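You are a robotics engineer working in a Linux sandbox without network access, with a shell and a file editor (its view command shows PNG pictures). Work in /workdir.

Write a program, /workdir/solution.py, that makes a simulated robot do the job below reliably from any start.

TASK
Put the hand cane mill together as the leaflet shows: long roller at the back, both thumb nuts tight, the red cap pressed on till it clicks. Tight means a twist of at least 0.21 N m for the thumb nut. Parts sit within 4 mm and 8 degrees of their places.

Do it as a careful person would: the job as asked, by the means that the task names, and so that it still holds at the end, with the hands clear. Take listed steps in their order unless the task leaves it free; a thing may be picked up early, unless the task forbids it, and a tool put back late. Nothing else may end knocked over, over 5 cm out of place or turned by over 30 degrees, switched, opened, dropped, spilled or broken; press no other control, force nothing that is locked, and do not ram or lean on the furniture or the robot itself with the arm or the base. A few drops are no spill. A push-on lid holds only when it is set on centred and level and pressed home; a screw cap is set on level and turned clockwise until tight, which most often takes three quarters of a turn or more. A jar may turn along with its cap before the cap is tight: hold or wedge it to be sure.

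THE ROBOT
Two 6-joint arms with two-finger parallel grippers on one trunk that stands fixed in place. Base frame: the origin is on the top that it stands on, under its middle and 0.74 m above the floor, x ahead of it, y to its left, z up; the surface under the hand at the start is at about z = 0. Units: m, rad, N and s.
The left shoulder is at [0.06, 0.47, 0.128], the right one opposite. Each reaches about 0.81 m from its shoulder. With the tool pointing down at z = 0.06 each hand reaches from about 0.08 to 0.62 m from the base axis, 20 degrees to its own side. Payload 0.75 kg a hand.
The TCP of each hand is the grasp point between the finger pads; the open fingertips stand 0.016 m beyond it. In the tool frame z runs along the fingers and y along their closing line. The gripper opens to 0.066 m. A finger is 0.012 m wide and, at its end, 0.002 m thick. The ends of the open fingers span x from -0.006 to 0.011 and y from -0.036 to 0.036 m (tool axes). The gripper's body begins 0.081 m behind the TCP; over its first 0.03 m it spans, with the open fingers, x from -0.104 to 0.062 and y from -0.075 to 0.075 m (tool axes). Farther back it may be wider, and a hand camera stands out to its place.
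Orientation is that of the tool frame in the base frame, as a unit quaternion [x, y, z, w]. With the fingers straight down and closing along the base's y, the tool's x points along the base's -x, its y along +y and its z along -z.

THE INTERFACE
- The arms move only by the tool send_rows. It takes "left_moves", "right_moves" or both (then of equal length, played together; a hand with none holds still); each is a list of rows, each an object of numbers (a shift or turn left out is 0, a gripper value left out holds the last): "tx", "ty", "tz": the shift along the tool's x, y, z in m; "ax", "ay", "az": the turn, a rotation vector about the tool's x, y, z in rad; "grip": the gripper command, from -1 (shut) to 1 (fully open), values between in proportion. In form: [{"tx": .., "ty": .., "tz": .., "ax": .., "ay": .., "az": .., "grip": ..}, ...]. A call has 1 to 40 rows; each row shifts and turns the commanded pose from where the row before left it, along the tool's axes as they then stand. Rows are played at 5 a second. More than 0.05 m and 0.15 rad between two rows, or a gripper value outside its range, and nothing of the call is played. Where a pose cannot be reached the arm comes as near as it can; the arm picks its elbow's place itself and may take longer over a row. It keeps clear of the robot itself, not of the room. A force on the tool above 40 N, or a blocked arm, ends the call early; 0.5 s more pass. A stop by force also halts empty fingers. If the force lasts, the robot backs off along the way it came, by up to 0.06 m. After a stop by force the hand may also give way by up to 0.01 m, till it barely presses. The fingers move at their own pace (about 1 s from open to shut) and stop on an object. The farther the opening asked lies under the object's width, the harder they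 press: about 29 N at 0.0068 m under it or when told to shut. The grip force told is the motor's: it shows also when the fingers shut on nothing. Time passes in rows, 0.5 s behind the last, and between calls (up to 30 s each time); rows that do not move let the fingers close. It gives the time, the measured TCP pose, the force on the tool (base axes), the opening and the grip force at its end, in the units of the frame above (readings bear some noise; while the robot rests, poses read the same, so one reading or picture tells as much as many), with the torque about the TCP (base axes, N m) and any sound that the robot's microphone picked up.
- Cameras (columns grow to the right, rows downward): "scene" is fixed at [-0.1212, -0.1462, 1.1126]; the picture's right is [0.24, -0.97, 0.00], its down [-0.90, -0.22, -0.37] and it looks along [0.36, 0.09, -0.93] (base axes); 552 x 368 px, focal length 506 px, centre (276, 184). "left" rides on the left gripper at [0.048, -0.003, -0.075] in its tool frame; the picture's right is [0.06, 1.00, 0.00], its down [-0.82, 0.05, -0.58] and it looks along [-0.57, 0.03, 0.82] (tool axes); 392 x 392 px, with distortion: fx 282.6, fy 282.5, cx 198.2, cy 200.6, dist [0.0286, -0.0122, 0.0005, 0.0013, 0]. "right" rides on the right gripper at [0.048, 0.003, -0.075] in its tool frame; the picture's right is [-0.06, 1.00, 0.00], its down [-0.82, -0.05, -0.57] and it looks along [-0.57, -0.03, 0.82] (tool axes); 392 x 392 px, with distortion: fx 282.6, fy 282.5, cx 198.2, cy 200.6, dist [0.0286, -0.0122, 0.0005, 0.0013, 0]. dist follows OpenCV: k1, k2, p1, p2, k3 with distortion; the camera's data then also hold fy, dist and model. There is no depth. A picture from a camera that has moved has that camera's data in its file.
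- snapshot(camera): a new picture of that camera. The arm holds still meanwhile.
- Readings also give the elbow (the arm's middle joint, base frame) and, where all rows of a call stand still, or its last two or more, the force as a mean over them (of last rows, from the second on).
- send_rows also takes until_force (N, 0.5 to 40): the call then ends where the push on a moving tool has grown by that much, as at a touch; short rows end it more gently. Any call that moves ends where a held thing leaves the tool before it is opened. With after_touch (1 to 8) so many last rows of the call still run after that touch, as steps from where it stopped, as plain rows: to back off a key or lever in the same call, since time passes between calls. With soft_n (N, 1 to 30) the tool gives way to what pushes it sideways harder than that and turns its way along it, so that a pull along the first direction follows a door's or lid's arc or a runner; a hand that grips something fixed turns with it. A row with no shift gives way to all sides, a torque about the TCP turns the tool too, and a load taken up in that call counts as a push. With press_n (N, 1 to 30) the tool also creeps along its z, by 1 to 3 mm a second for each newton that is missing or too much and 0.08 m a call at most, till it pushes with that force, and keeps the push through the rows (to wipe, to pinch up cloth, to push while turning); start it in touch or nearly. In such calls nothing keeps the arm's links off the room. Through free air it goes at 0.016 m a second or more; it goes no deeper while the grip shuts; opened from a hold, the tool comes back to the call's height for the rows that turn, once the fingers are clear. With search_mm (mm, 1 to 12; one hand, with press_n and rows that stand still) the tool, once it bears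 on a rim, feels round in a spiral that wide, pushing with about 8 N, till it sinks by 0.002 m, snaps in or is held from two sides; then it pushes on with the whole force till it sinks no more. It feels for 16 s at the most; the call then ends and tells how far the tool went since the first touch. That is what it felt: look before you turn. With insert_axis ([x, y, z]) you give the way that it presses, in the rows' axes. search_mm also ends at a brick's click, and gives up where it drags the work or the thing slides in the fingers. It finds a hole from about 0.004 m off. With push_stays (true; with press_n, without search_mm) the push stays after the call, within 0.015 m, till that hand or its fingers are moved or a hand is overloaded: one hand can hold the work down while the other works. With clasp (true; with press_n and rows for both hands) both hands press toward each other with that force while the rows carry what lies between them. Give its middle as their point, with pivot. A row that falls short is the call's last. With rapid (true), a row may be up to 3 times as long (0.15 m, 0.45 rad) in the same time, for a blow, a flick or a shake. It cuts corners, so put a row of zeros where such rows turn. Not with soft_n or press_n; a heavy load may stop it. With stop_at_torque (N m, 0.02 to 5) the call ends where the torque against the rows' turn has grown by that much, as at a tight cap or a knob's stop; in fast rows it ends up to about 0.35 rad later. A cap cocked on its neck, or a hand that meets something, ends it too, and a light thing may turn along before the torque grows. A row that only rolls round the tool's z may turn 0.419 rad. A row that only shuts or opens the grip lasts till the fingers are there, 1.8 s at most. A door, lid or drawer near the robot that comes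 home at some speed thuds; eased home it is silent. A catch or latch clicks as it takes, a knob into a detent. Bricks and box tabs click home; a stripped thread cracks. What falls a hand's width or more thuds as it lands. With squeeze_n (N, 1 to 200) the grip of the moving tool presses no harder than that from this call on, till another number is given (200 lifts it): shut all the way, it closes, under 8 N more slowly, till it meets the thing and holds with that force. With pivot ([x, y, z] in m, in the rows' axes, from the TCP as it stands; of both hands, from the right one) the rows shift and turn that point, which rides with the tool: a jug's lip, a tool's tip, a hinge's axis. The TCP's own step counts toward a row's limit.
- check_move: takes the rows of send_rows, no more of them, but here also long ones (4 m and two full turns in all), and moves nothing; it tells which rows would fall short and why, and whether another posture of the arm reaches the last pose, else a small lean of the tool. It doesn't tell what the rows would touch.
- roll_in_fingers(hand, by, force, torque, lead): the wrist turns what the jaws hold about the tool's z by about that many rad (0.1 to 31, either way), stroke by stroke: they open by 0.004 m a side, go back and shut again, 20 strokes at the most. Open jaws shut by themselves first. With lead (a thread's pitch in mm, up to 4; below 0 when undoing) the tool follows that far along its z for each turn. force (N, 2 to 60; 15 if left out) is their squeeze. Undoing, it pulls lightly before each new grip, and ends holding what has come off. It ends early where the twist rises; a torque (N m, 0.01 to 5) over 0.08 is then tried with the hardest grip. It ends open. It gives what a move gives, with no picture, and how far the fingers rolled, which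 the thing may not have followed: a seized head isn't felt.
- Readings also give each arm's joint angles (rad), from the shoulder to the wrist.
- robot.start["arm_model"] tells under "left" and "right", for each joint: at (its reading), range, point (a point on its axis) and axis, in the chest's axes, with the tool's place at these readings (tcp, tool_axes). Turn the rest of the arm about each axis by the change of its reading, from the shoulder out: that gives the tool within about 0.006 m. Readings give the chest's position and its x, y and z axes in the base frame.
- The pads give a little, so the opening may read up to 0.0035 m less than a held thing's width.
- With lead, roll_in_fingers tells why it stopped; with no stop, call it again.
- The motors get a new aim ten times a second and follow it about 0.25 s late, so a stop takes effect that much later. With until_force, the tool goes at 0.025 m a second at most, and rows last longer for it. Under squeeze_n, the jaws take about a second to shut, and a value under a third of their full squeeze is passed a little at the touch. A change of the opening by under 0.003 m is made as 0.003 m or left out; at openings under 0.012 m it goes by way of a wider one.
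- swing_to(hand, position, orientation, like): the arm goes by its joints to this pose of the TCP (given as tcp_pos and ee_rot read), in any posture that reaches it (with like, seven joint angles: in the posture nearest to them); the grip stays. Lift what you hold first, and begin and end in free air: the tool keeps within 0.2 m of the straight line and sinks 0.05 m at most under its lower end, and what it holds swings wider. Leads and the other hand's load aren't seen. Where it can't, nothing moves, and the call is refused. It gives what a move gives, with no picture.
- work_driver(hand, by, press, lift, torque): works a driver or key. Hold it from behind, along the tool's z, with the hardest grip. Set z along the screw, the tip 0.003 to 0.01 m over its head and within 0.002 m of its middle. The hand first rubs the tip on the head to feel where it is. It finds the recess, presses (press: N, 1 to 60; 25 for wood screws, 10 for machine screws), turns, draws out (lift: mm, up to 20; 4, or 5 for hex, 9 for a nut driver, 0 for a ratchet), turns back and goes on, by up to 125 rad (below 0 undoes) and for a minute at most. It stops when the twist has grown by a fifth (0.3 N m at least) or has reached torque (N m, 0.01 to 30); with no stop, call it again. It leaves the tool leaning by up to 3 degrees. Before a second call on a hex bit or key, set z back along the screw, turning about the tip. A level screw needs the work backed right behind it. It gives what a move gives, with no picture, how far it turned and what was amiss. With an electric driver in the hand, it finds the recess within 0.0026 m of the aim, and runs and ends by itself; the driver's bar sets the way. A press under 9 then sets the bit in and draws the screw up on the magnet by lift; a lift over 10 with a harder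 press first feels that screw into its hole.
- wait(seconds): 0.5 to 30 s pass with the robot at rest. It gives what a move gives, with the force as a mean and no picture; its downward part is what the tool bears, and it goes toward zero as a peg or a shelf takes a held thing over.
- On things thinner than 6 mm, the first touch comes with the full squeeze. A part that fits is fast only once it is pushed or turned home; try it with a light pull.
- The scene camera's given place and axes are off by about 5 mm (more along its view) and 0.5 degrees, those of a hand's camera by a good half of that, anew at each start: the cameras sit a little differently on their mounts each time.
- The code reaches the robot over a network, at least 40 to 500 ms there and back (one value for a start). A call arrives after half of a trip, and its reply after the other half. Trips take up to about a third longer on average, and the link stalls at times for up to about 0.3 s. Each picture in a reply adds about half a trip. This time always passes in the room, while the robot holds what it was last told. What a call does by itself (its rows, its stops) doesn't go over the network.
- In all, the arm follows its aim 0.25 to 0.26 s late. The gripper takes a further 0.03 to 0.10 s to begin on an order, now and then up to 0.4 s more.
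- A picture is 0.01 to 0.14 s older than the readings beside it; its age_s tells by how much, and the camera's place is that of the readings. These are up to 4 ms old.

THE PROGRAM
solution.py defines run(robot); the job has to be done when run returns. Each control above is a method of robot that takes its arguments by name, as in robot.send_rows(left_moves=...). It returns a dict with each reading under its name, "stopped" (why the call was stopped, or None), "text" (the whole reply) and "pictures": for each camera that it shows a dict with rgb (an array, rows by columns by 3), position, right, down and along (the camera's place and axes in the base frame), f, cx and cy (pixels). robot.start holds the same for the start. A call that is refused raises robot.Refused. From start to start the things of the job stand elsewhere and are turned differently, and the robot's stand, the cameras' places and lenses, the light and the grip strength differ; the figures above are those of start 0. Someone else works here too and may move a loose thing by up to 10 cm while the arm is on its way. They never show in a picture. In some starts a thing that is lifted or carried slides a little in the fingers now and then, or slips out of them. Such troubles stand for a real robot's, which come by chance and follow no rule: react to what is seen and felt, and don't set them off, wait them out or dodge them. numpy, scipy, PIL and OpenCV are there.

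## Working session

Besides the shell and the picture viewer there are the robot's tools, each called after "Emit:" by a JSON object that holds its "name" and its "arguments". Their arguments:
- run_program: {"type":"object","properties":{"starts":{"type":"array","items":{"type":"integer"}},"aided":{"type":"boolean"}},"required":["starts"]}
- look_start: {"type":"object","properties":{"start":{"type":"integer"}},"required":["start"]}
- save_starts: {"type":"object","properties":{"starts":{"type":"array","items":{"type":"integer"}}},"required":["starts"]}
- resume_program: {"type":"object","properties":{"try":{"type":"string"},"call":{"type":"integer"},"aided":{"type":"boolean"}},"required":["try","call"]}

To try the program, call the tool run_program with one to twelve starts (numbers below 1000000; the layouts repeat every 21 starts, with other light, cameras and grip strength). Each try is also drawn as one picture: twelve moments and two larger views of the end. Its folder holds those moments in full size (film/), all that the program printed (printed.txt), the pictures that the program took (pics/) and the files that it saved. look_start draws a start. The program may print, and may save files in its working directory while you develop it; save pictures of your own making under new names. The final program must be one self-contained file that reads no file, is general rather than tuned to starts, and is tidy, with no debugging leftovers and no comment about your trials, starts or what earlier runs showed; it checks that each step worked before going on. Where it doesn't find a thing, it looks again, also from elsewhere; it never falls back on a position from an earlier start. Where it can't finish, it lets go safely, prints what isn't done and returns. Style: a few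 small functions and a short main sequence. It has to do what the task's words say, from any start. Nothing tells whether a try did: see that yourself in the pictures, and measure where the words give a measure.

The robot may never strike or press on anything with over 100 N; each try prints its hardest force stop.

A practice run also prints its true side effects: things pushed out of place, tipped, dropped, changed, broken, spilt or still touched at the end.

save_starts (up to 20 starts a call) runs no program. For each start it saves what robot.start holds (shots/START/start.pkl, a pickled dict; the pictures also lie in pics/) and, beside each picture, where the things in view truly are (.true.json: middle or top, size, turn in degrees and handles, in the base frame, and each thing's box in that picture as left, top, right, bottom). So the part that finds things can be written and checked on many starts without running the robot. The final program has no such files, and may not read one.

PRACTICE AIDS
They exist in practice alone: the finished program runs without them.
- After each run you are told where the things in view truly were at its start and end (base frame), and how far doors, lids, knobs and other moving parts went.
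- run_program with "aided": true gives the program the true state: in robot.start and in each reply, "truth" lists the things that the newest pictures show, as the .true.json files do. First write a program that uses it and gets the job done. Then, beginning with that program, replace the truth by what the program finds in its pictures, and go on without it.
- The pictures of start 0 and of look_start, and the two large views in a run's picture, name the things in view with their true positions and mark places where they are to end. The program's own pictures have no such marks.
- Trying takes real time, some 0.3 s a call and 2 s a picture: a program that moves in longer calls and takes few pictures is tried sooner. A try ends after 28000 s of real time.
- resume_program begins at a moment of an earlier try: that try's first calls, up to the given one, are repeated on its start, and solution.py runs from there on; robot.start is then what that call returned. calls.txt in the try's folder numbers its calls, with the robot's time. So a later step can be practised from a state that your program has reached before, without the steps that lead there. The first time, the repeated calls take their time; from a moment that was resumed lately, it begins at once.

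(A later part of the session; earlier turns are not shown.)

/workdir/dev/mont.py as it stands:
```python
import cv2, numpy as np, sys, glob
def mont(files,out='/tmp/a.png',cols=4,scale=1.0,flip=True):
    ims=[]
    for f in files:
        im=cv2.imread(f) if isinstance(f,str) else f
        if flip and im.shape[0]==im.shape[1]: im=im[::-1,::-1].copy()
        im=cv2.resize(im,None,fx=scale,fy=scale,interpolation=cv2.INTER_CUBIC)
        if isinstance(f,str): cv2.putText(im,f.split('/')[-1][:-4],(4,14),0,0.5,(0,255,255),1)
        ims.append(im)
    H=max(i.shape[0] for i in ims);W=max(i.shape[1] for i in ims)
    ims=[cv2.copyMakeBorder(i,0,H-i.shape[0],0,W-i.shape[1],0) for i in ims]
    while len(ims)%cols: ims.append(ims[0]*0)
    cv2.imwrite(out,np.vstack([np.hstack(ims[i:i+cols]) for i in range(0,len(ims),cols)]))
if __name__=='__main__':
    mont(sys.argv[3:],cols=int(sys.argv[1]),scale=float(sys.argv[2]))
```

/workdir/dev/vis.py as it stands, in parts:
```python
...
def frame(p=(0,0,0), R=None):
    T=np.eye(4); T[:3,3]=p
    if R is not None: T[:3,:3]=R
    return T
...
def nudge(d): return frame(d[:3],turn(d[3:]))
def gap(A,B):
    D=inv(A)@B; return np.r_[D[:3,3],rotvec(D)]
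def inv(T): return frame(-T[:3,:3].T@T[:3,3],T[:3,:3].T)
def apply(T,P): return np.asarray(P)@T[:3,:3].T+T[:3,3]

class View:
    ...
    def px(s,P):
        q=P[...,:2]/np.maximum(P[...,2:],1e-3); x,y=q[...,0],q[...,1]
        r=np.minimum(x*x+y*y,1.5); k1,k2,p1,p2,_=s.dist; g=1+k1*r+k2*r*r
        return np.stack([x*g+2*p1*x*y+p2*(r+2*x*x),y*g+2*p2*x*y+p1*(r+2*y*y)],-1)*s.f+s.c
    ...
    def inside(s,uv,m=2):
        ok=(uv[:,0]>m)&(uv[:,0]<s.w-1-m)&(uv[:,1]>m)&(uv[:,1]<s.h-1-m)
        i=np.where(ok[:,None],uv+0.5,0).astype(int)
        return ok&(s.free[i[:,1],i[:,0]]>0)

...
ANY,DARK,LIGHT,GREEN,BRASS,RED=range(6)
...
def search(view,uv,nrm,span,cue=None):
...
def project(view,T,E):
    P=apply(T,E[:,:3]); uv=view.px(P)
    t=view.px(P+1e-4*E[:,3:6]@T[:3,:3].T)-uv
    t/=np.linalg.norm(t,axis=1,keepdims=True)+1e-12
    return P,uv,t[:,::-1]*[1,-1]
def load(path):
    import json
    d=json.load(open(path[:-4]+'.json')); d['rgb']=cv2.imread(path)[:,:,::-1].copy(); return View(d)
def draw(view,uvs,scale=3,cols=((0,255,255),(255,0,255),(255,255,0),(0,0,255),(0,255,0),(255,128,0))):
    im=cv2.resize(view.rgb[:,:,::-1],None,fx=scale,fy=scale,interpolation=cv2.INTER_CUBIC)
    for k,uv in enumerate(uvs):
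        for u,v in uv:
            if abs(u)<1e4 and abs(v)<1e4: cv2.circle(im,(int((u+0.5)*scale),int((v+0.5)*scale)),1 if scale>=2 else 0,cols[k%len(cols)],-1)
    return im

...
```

View /tmp/b.png

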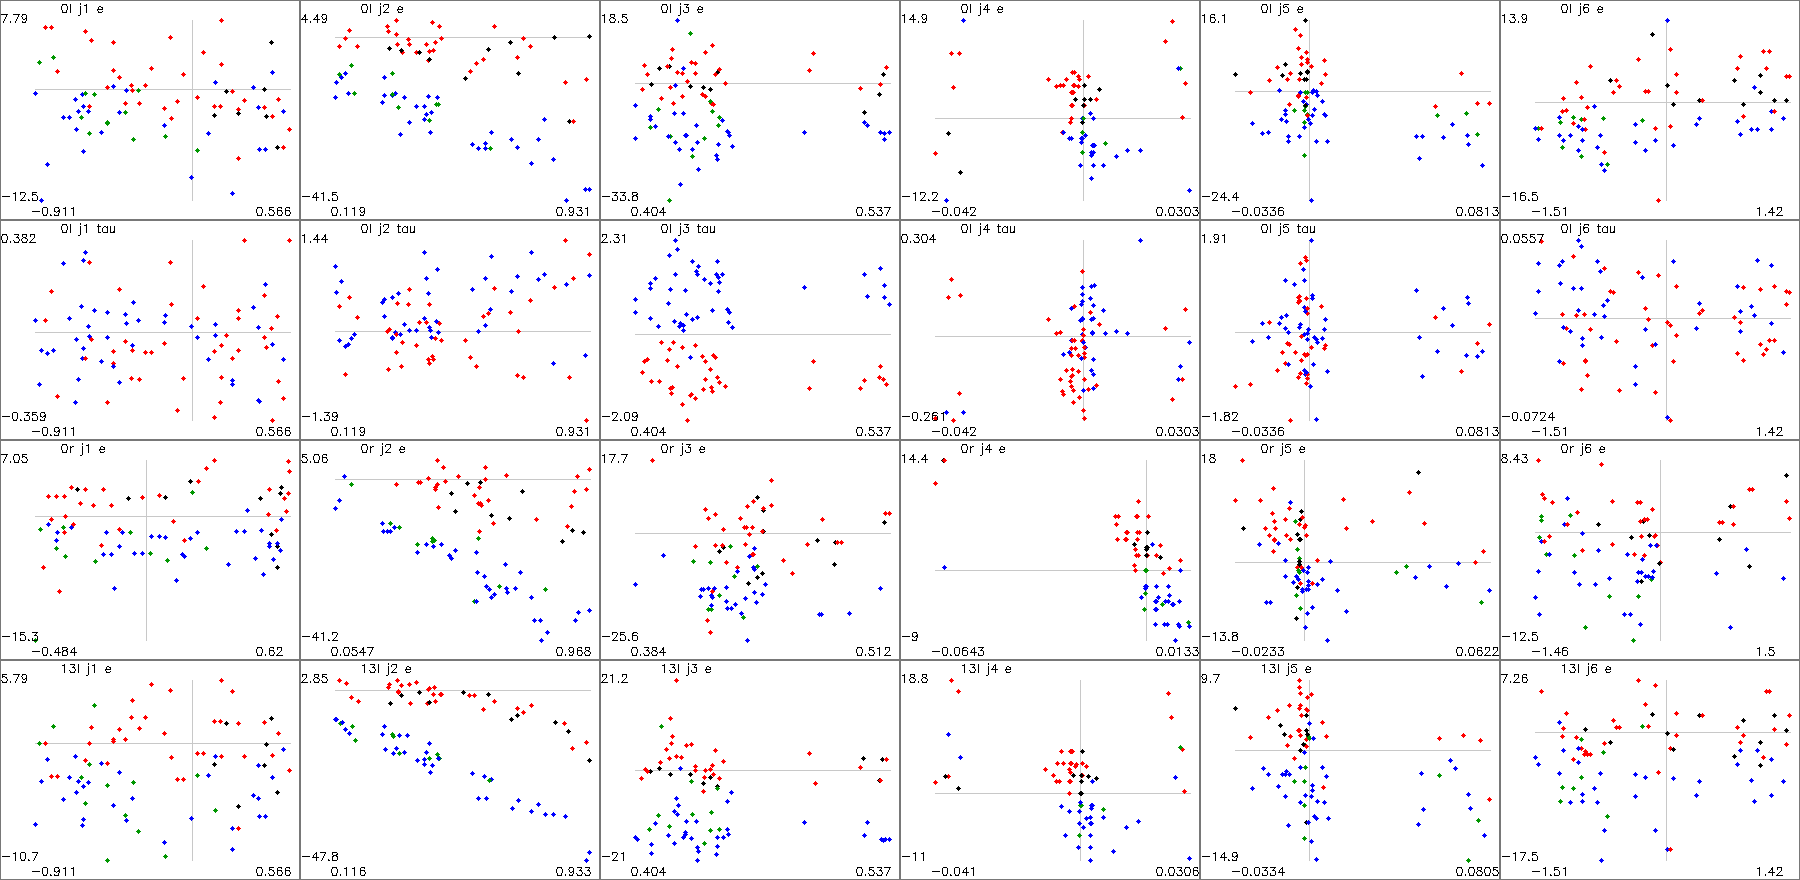

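View /tmp/a.png

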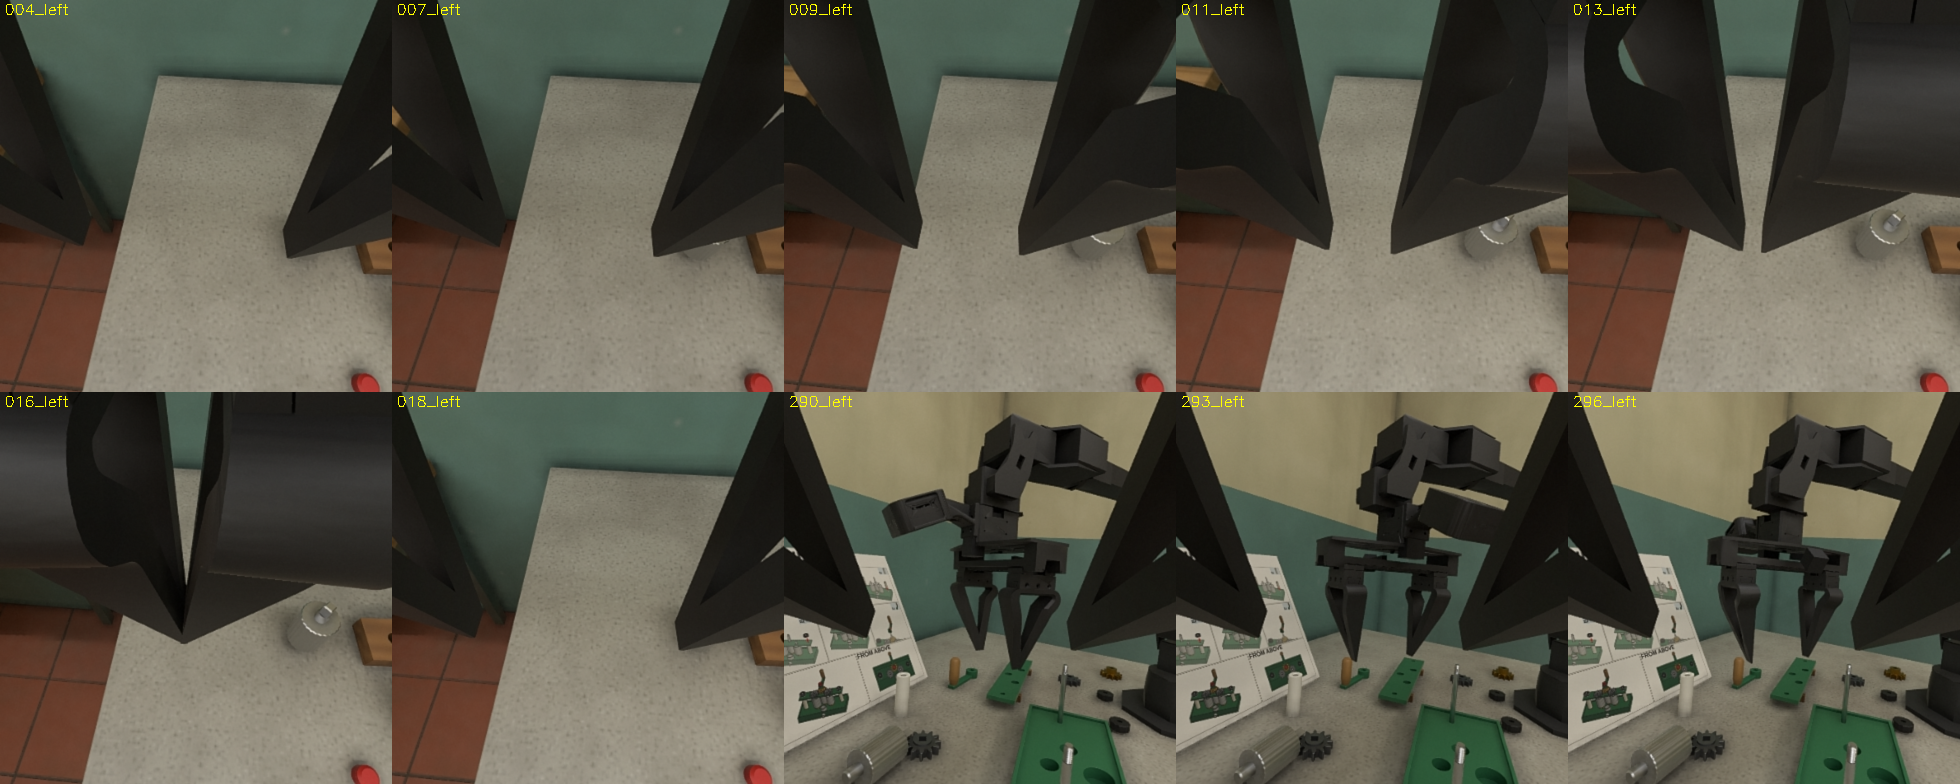

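```bash
cd /workdir/dev; cat > an8.py <<'E'
from kin import *
from mont import mont
import pickle
np.set_printoptions(precision=4,suppress=True,linewidth=200)
M={}
out=pickle.load(open('/tmp/an6.pkl','rb'))
for h in('left','right'):
    g=[]
    for s in range(20):
        d=pickle.load(open(f'../shots/{s}/start.pkl','rb'))
        g.append(gap(frame(d[h+'_tcp_pos'],Rot.from_quat(d[h+'_ee_rot']).as_matrix()),View(d['pictures'][h]).T))
    print(h,np.mean(g,0),np.std(g,0))
    g=[gap(d['Tt'],d['Tc']) for D in out.values() for d in D if d['h']==h]; print(np.mean(g,0)); M[h]=nudge(np.mean(g,0))
pickle.dump(M,open('M.pkl','wb'))
items=[]
for s in range(20):
    d=pickle.load(open(f'../shots/{s}/start.pkl','rb'))
    for h in M: items.append((f'{s}{h}',h,View(d['pictures'][h]),0.066))
for s in (0,13,8):
    L=pickle.load(open(f'../runs/007_start{s}/log.pkl','rb'))
    for i,(n,k,r) in enumerate(L):
        if n=='snapshot' and L[i-1][0]=='send_rows':
            h=k['camera']; w=L[i-1][2][h+'_grip_width']; items.append((f'{s}{h}',h,View(r['pictures'][h]),w))
            if s==0 and h=='left': print(L[i-1][1],w,L[i-1][2][h+'_grip_force'])
pickle.dump(items,open('/tmp/fing.pkl','wb'))
ims=[]
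for key,h,v,w in items[40:46]:
    P=np.array([[x,s*w/2,0.016] for x in(-.006,.006) for s in(1,-1)]+[[0,0,0]])
    im=draw(v,[v.px(apply(inv(M[h]),P))],3)[300:900,200:1000]; ims.append(im)
mont(ims,cols=3,scale=0.8)
E
python3 an8.py
```

```text
left [ 0.0475 -0.0029 -0.0753 -0.4897 -0.4608  1.4596] [0.0003 0.0004 0.0001 0.001  0.0012 0.0011]
[ 0.0475 -0.0028 -0.0752 -0.4902 -0.4619  1.4597]
right [ 0.0478  0.0028 -0.0754 -0.4682 -0.4976  1.575 ] [0.0009 0.0008 0.0001 0.0008 0.0011 0.001 ]
[ 0.0476  0.0032 -0.0753 -0.4688 -0.4978  1.5746]
{'left_moves': [{'grip': 1}]} 0.0659 0.1
{'left_moves': [{'grip': 0.5}]} 0.0499 0.1
{'left_moves': [{'grip': 0}]} 0.033 0.0
{'left_moves': [{'grip': -0.4}]} 0.02 0.1
{'left_moves': [{'grip': -0.8}]} 0.0061 0.1
{'left_moves': [{'grip': -1}]} 0.0 23.1
{'left_moves': [{'grip': 1}]} 0.0659 0.1
```

View /tmp/a.png

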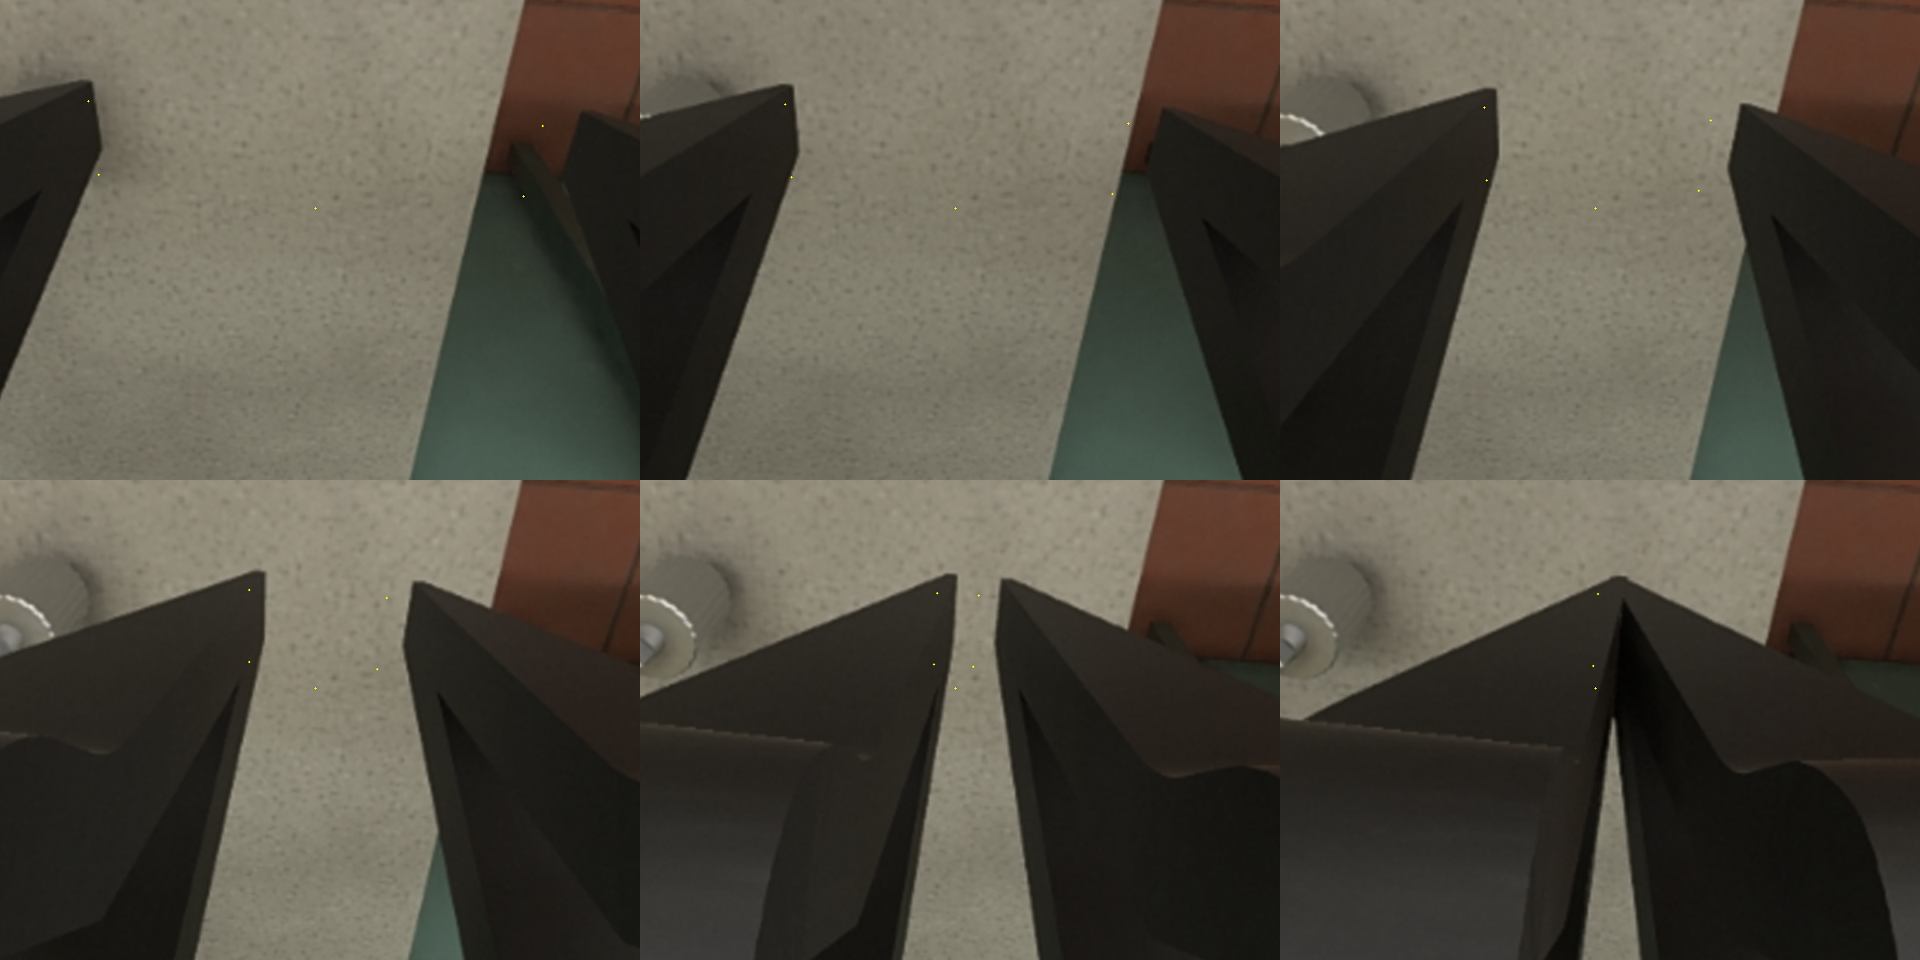

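```bash
cd /workdir/dev; cat > an9.py <<'E'
from kin import *
from mont import mont
import pickle
from scipy.optimize import least_squares
np.set_printoptions(precision=2,suppress=True,linewidth=200)
M=pickle.load(open('M.pkl','rb')); items=[i for i in pickle.load(open('/tmp/fing.pkl','rb')) if i[3]>0.003]
g0=np.array([-.005,0,.016, .005,0,.016, -.016,.002, .0015, .014,.014])
def edges(g,w):
    E=[]
    for s in(1,-1):
        P=lambda x,y,z: np.array([x,s*(w/2+y),z])
        A,B=P(*g[:3]),P(*g[3:6]); A2=P(g[6],g[7],-0.02); C=P(g[3],g[8],g[5]); C2=P(g[9],g[10],-0.004)
        for a,b,n in((A2,A,16),(A,B,8),(C,C2,12)):
            t=(np.arange(n)+1)/(n+1); E.append(np.c_[a+np.outer(t,b-a),np.tile(s*(b-a)/np.linalg.norm(b-a),(n,1)),np.full(n,DARK)])
    return np.vstack(E)
keys=sorted(set(i[0] for i in items)); d={k:np.zeros(6) for k in keys}
def pose(h,x): return inv(M[h]@nudge(x))
def measure(v,T,E,span):
    P,uv,n=project(v,T,E); off,st=search(v,uv,n,span,E[:,6].astype(int)); return uv+off[:,None]*n,n,(st>0.15)&v.inside(uv)
v=items[0][2]
if (measure(v,pose('left',d['0left']),edges(g0,.066),20)[2].mean()<0.5):
    _e=edges
    edges=lambda g,w:_e(g,w)*[1,1,1,-1,-1,-1,1]
g=g0.copy()
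for it,span in enumerate((30,15,6,3,2)):
    obs=[measure(v,pose(h,d[k]),edges(g,w),span) for k,h,v,w in items]
    def one(i,g,x):
        k,h,v,w=items[i]; uv,n,ok=obs[i]
        return (((v.px(apply(pose(h,x),edges(g,w)[:,:3]))-uv)*n).sum(1))[ok]
    N=len(g)+6*len(keys); x=np.r_[g,np.concatenate([d[k] for k in keys])]
    W=1/np.r_[[.003 if it>0 else 1e-5]*len(g),np.tile([.003,.003,.004,.004,.004,.004],len(keys))]**2; x0=np.r_[g0,np.zeros(N-len(g))]
    for _ in range(4):
        H=np.diag(W); b=-W*(x-x0); R=[]
        for i,(k,h,v,w) in enumerate(items):
            idx=np.r_[np.arange(len(g)),len(g)+6*keys.index(k)+np.arange(6)]; y=x[idx]
            f=lambda y: one(i,y[:len(g)],y[len(g):]); r=f(y); J=np.stack([(f(y+e)-r)/1e-6 for e in np.eye(len(y))*1e-6],1)
            c=span/5; ww=1/(1+(r/c)**2)/c**2; H[np.ix_(idx,idx)]+=J.T@(ww[:,None]*J); b[idx]-=J.T@(ww*r); R.append(r)
        x=x+np.linalg.solve(H,b)
    g=x[:len(g)]; d={k:x[len(g)+6*i:][:6] for i,k in enumerate(keys)}
    print(span,np.median(abs(np.concatenate(R))),g*1000)
D=np.array([d[k] for k in keys]); print(D.mean(0)*1000,D.std(0)*1000)
for s in(2,10,4,12):
    for h in('left','right'): print(s,h,d[f'{s}{h}'][:3]*1000,np.degrees(d[f'{s}{h}'][3:]))
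pickle.dump((g,d),open('fing.pkl','wb'))
mont([draw(v,[project(v,pose(h,d[k]),edges(g,w))[1]],2)[150:650] for k,h,v,w in items[38:44]],cols=3,scale=0.8)
E
time python3 an9.py
```

```text
30 2.306474907089683 [ -5.     0.    16.     5.    -0.01  16.   -15.99   2.02   1.5   13.99  14.  ]
15 0.1895404714198276 [ -1.97   0.04  15.22   8.03  -0.15  16.51 -14.97   3.67   2.5   10.46  12.61]
6 0.08850362438803883 [ -1.64  -0.11  16.18   8.18  -0.06  16.13 -14.84   3.58   1.87  12.23  10.94]
3 0.07113196378224074 [ -1.67  -0.11  16.11   8.19  -0.02  16.22 -14.85   3.58   1.66  12.23  10.53]
2 0.06233629054495427 [ -1.67  -0.11  16.06   8.19  -0.02  16.21 -14.84   3.58   1.65  12.22  10.54]
[ 0.24  0.05  0.3  -0.08  0.63  0.33] [1.5  1.55 3.84 1.86 3.5  3.21]
2 left [ 0.9   2.71 -2.48] [-0.02  0.01 -0.25]
2 right [ 0.35 -0.53 -0.59] [ 0.08 -0.23  0.2 ]
10 left [ 1.56 -0.72  2.9 ] [-0.06  0.16  0.33]
10 right [ 0.48 -0.66  2.48] [-0.1  -0.2  -0.05]
4 left [ 1.19  0.32 -0.43] [-0.2   0.38 -0.2 ]
4 right [-0.67 -0.92  7.54] [ 0.12 -0.25  0.34]
12 left [ 0.96  1.4  -0.49] [-0.21  0.18 -0.08]
12 right [ 0.69  1.4  -5.65] [ 0.11 -0.18 -0.12]
real	0m6.862s
user	0m6.747s
sys	0m0.237s
```

View /tmp/a.png

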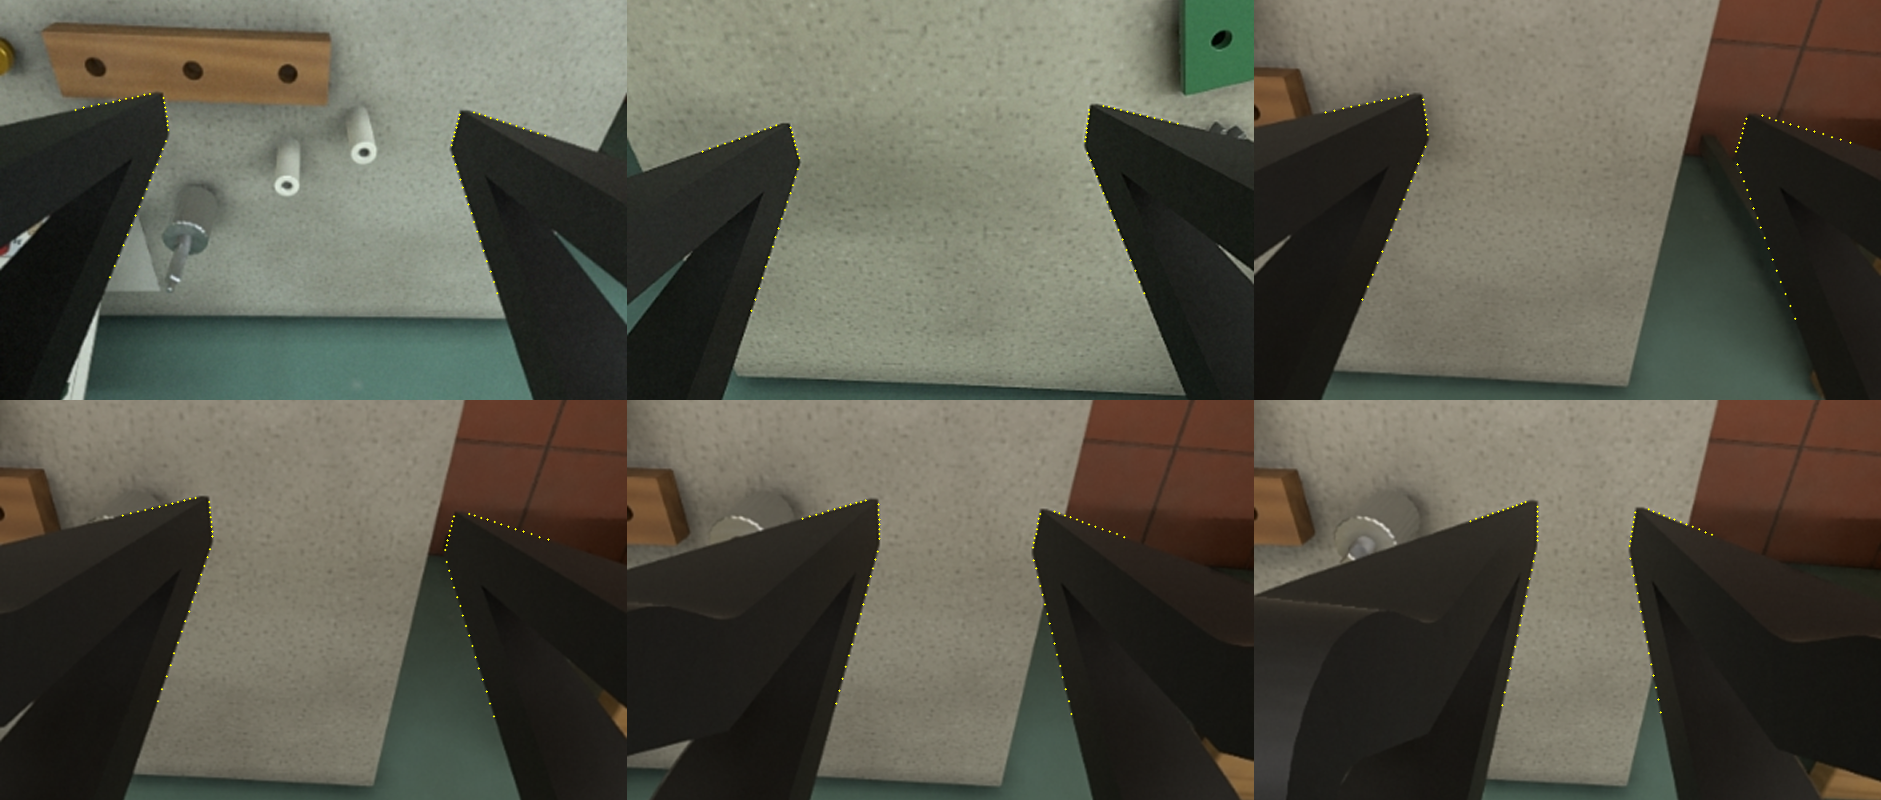

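```bash
cd /workdir && ls -la . dev runs && wc -l dev/*.py && cat dev/base.py dev/kin.py
```

```text
.:
total 32
drwxr-xr-x  7 agent agent 4096 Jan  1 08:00 .
drwxr-xr-x 22 root  root  4096 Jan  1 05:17 ..
drwxr-xr-x  3 agent agent 4096 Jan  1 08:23 dev
drwxr-xr-x  2 agent agent 4096 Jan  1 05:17 pics
drwxr-xr-x 13 agent agent 4096 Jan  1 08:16 runs
drwxr-xr-x 22 agent agent 4096 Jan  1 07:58 shots
-rw-r--r--  1 agent agent 2241 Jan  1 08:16 solution.py
drwxr-xr-x  3 agent agent 4096 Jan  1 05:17 start0

dev:
total 100
drwxr-xr-x 3 agent agent  4096 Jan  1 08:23 .
drwxr-xr-x 7 agent agent  4096 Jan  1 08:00 ..
-rw-r--r-- 1 agent agent   457 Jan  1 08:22 M.pkl
drwxr-xr-x 2 agent agent  4096 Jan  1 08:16 __pycache__
-rw-r--r-- 1 agent agent   735 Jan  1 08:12 an1.py
-rw-r--r-- 1 agent agent  1327 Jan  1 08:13 an2.py
-rw-r--r-- 1 agent agent  1679 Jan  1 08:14 an3.py
-rw-r--r-- 1 agent agent  1151 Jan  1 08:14 an4.py
-rw-r--r-- 1 agent agent   706 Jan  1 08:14 an5.py
-rw-r--r-- 1 agent agent  1742 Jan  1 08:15 an6.py
-rw-r--r-- 1 agent agent  1245 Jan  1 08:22 an7.py
-rw-r--r-- 1 agent agent  1376 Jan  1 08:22 an8.py
-rw-r--r-- 1 agent agent  2549 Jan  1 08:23 an9.py
-rw-r--r-- 1 agent agent  2066 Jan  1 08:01 base.py
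-rw-r--r-- 1 agent agent  3722 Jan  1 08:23 fing.pkl
-rw-r--r-- 1 agent agent  2345 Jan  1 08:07 footcal.py
-rw-r--r-- 1 agent agent  1098 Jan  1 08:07 footcal2.py
-rw-r--r-- 1 agent agent   585 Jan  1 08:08 footcal3.py
-rw-r--r-- 1 agent agent  1708 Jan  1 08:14 kin.py
-rw-r--r-- 1 agent agent   822 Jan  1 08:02 mont.py
-rw-r--r-- 1 agent agent  1175 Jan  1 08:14 plot.py
-rw-r--r-- 1 agent agent 13164 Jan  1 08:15 vis.py

runs:
total 52
drwxr-xr-x 13 agent agent 4096 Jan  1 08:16 .
drwxr-xr-x  7 agent agent 4096 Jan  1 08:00 ..
drwxr-xr-x  3 agent agent 4096 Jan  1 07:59 002_start20
drwxr-xr-x  4 agent agent 4096 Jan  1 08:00 003_start0
drwxr-xr-x  4 agent agent 4096 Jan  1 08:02 004_start0
drwxr-xr-x  4 agent agent 4096 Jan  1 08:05 005_start0
drwxr-xr-x  4 agent agent 4096 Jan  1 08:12 006_start10
drwxr-xr-x  4 agent agent 4096 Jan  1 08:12 006_start12
drwxr-xr-x  4 agent agent 4096 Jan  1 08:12 006_start2
drwxr-xr-x  4 agent agent 4096 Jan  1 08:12 006_start4
drwxr-xr-x  4 agent agent 4096 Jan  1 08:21 007_start0
drwxr-xr-x  4 agent agent 4096 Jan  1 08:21 007_start13
drwxr-xr-x  4 agent agent 4096 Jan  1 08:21 007_start8
   13 dev/an1.py
   26 dev/an2.py
   31 dev/an3.py
   23 dev/an4.py
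   15 dev/an5.py
   34 dev/an6.py
   21 dev/an7.py
   30 dev/an8.py
   45 dev/an9.py
   47 dev/base.py
   41 dev/footcal.py
   17 dev/footcal2.py
   16 dev/footcal3.py
   32 dev/kin.py
   15 dev/mont.py
   16 dev/plot.py
  250 dev/vis.py
  672 total
import numpy as np, cv2, pickle, time, os
from scipy.spatial.transform import Rotation as Rot
DOWN = np.diag([-1.0, 1.0, -1.0])
def rz(a): return Rot.from_rotvec([0,0,a]).as_matrix()
def ry(a): return Rot.from_rotvec([0,a,0]).as_matrix()
def rx(a): return Rot.from_rotvec([a,0,0]).as_matrix()
CAMP={'left':np.array([0.048,-0.003,-0.075]),'right':np.array([0.048,0.003,-0.075])}
class B:
    def __init__(s, robot):
        s.r=robot; s.last=robot.start; s.log=[]
    def pose(s,h):
        return np.array(s.last[h+'_tcp_pos']), Rot.from_quat(s.last[h+'_ee_rot']).as_matrix()
    def call(s,name,**k):
        r=getattr(s.r,name)(**k)
        if 'left_tcp_pos' in r: s.last=r
        s.log.append((name,k,r))
        return r
    def rows(s,h,p,R,step=0.04,astep=0.13,grip=None):
        p0,R0=s.pose(h)
        rv=Rot.from_matrix(R0.T@R).as_rotvec()
        n=int(max(1,np.ceil(np.linalg.norm(p-p0)/step),np.ceil(np.linalg.norm(rv)/astep)))
        rows=[];Rk=R0
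        for i in range(n):
            t=Rk.T@(p-p0)/n
            row=dict(zip(('tx','ty','tz','ax','ay','az'),map(float,[*t,*(rv/n)])))
            if grip is not None: row['grip']=grip
            rows.append(row); Rk=Rk@Rot.from_rotvec(rv/n).as_matrix()
        return rows
    def go(s,h,p,R,step=0.04,grip=None,**k):
        rows=s.rows(h,np.array(p,float),R,step=step,grip=grip)
        for i in range(0,len(rows),40):
            r=s.call('send_rows',**{h+'_moves':rows[i:i+40]},**k)
            if r['stopped']: print('STOP',r['stopped']); break
        return r
    def snap(s,c):
        return s.call('snapshot',camera=c)
    def save(s):
        pickle.dump(s.log,open('log.pkl','wb'))
SH={'left':np.array([0.06,0.47,0.128]),'right':np.array([0.06,-0.47,0.128])}
def reach(h,p,R):
    return np.linalg.norm(np.array(p)-0.2*R[:,2]-SH[h])
def look_pose(h,target,dist,az,el):
    """camera at dist from target, looking along azimuth az, el rad from the vertical"""
    R=rz(az)@ry(-(el-0.61))@DOWN
    d=R@np.array([-0.573,0,0.819])
    cam=np.array(target)-dist*d
    return cam-R@CAMP[h],R
from vis import *
SH={'left':np.array([0.06,0.47,0.128]),'right':np.array([0.06,-0.47,0.128])}
SIGN={'left':np.array([-1,1,1,-1,1,-1]),'right':np.ones(6)}
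LINK=np.array([[0,0,0],[0.06,0,0.3],[0,0,0.3],[0,0,0],[0,0,0],[0,0,0.2]])
AX=np.eye(3)[[2,1,1,2,1,2]]
def theta(h,q): return np.array(q)[[0,1,3,4,5,6]]*SIGN[h]
def chain(h,th,link=LINK):
    p,R=SH[h].copy(),np.eye(3); O,A,Rs=[],[],[]
    for t,a,l in zip(th,AX,link):
        O.append(p); A.append(R@a); R=R@turn(a*t); p=p+R@l; Rs.append(R)
    return frame(p,R),np.array(O),np.array(A),Rs
def fk(h,th,link=LINK): return chain(h,th,link)[0]
def jac(h,th):
    T,O,A,_=chain(h,th); return np.vstack([np.cross(A,T[:3,3]-O).T,A.T])
def ik(h,T,near=None):
    w=T[:3,3]-LINK[5,2]*T[:3,2]-SH[h]; a=np.hypot(*LINK[1,[0,2]]); b=LINK[2,2]; off=np.arctan2(LINK[1,0],LINK[1,2])
    d=np.linalg.norm(w); c=(d*d-a*a-b*b)/(2*a*b)
    if abs(c)>1: return None
    e=np.arccos(c); t1=np.arctan2(w[1],w[0])
    t2=np.arctan2(np.hypot(w[0],w[1]),w[2])-np.arctan2(b*np.sin(e),a+b*np.cos(e))-off; t3=e+off
    M=(turn([0,0,t1])@turn([0,t2+t3,0])).T@T[:3,:3]
    th=np.array([t1,t2,t3,np.arctan2(M[1,2],M[0,2]),np.arccos(np.clip(M[2,2],-1,1)),np.arctan2(M[2,1],-M[2,0])])
    if near is not None:
        alt=th+[0,0,0,np.pi,-2*th[4],np.pi]; alt[[3,5]]=(alt[[3,5]]+np.pi)%(2*np.pi)-np.pi
        if abs(alt-near).sum()<abs(th-near).sum(): th=alt
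    return th
def grav(h,th):
    """gravity torque patterns: unit masses at elbow, wrist, TCP and off the tool's x"""
    T,O,A,Rs=chain(h,th); g=np.array([0,0,-1.]); out=[]
    for p,n in ((O[2],2),(O[3],3),(T[:3,3],6),(T[:3,3]+0.1*T[:3,0],6)):
        t=(np.cross(A,p-O)@g); t[n:]=0; out.append(t)
    return np.array(out)
```

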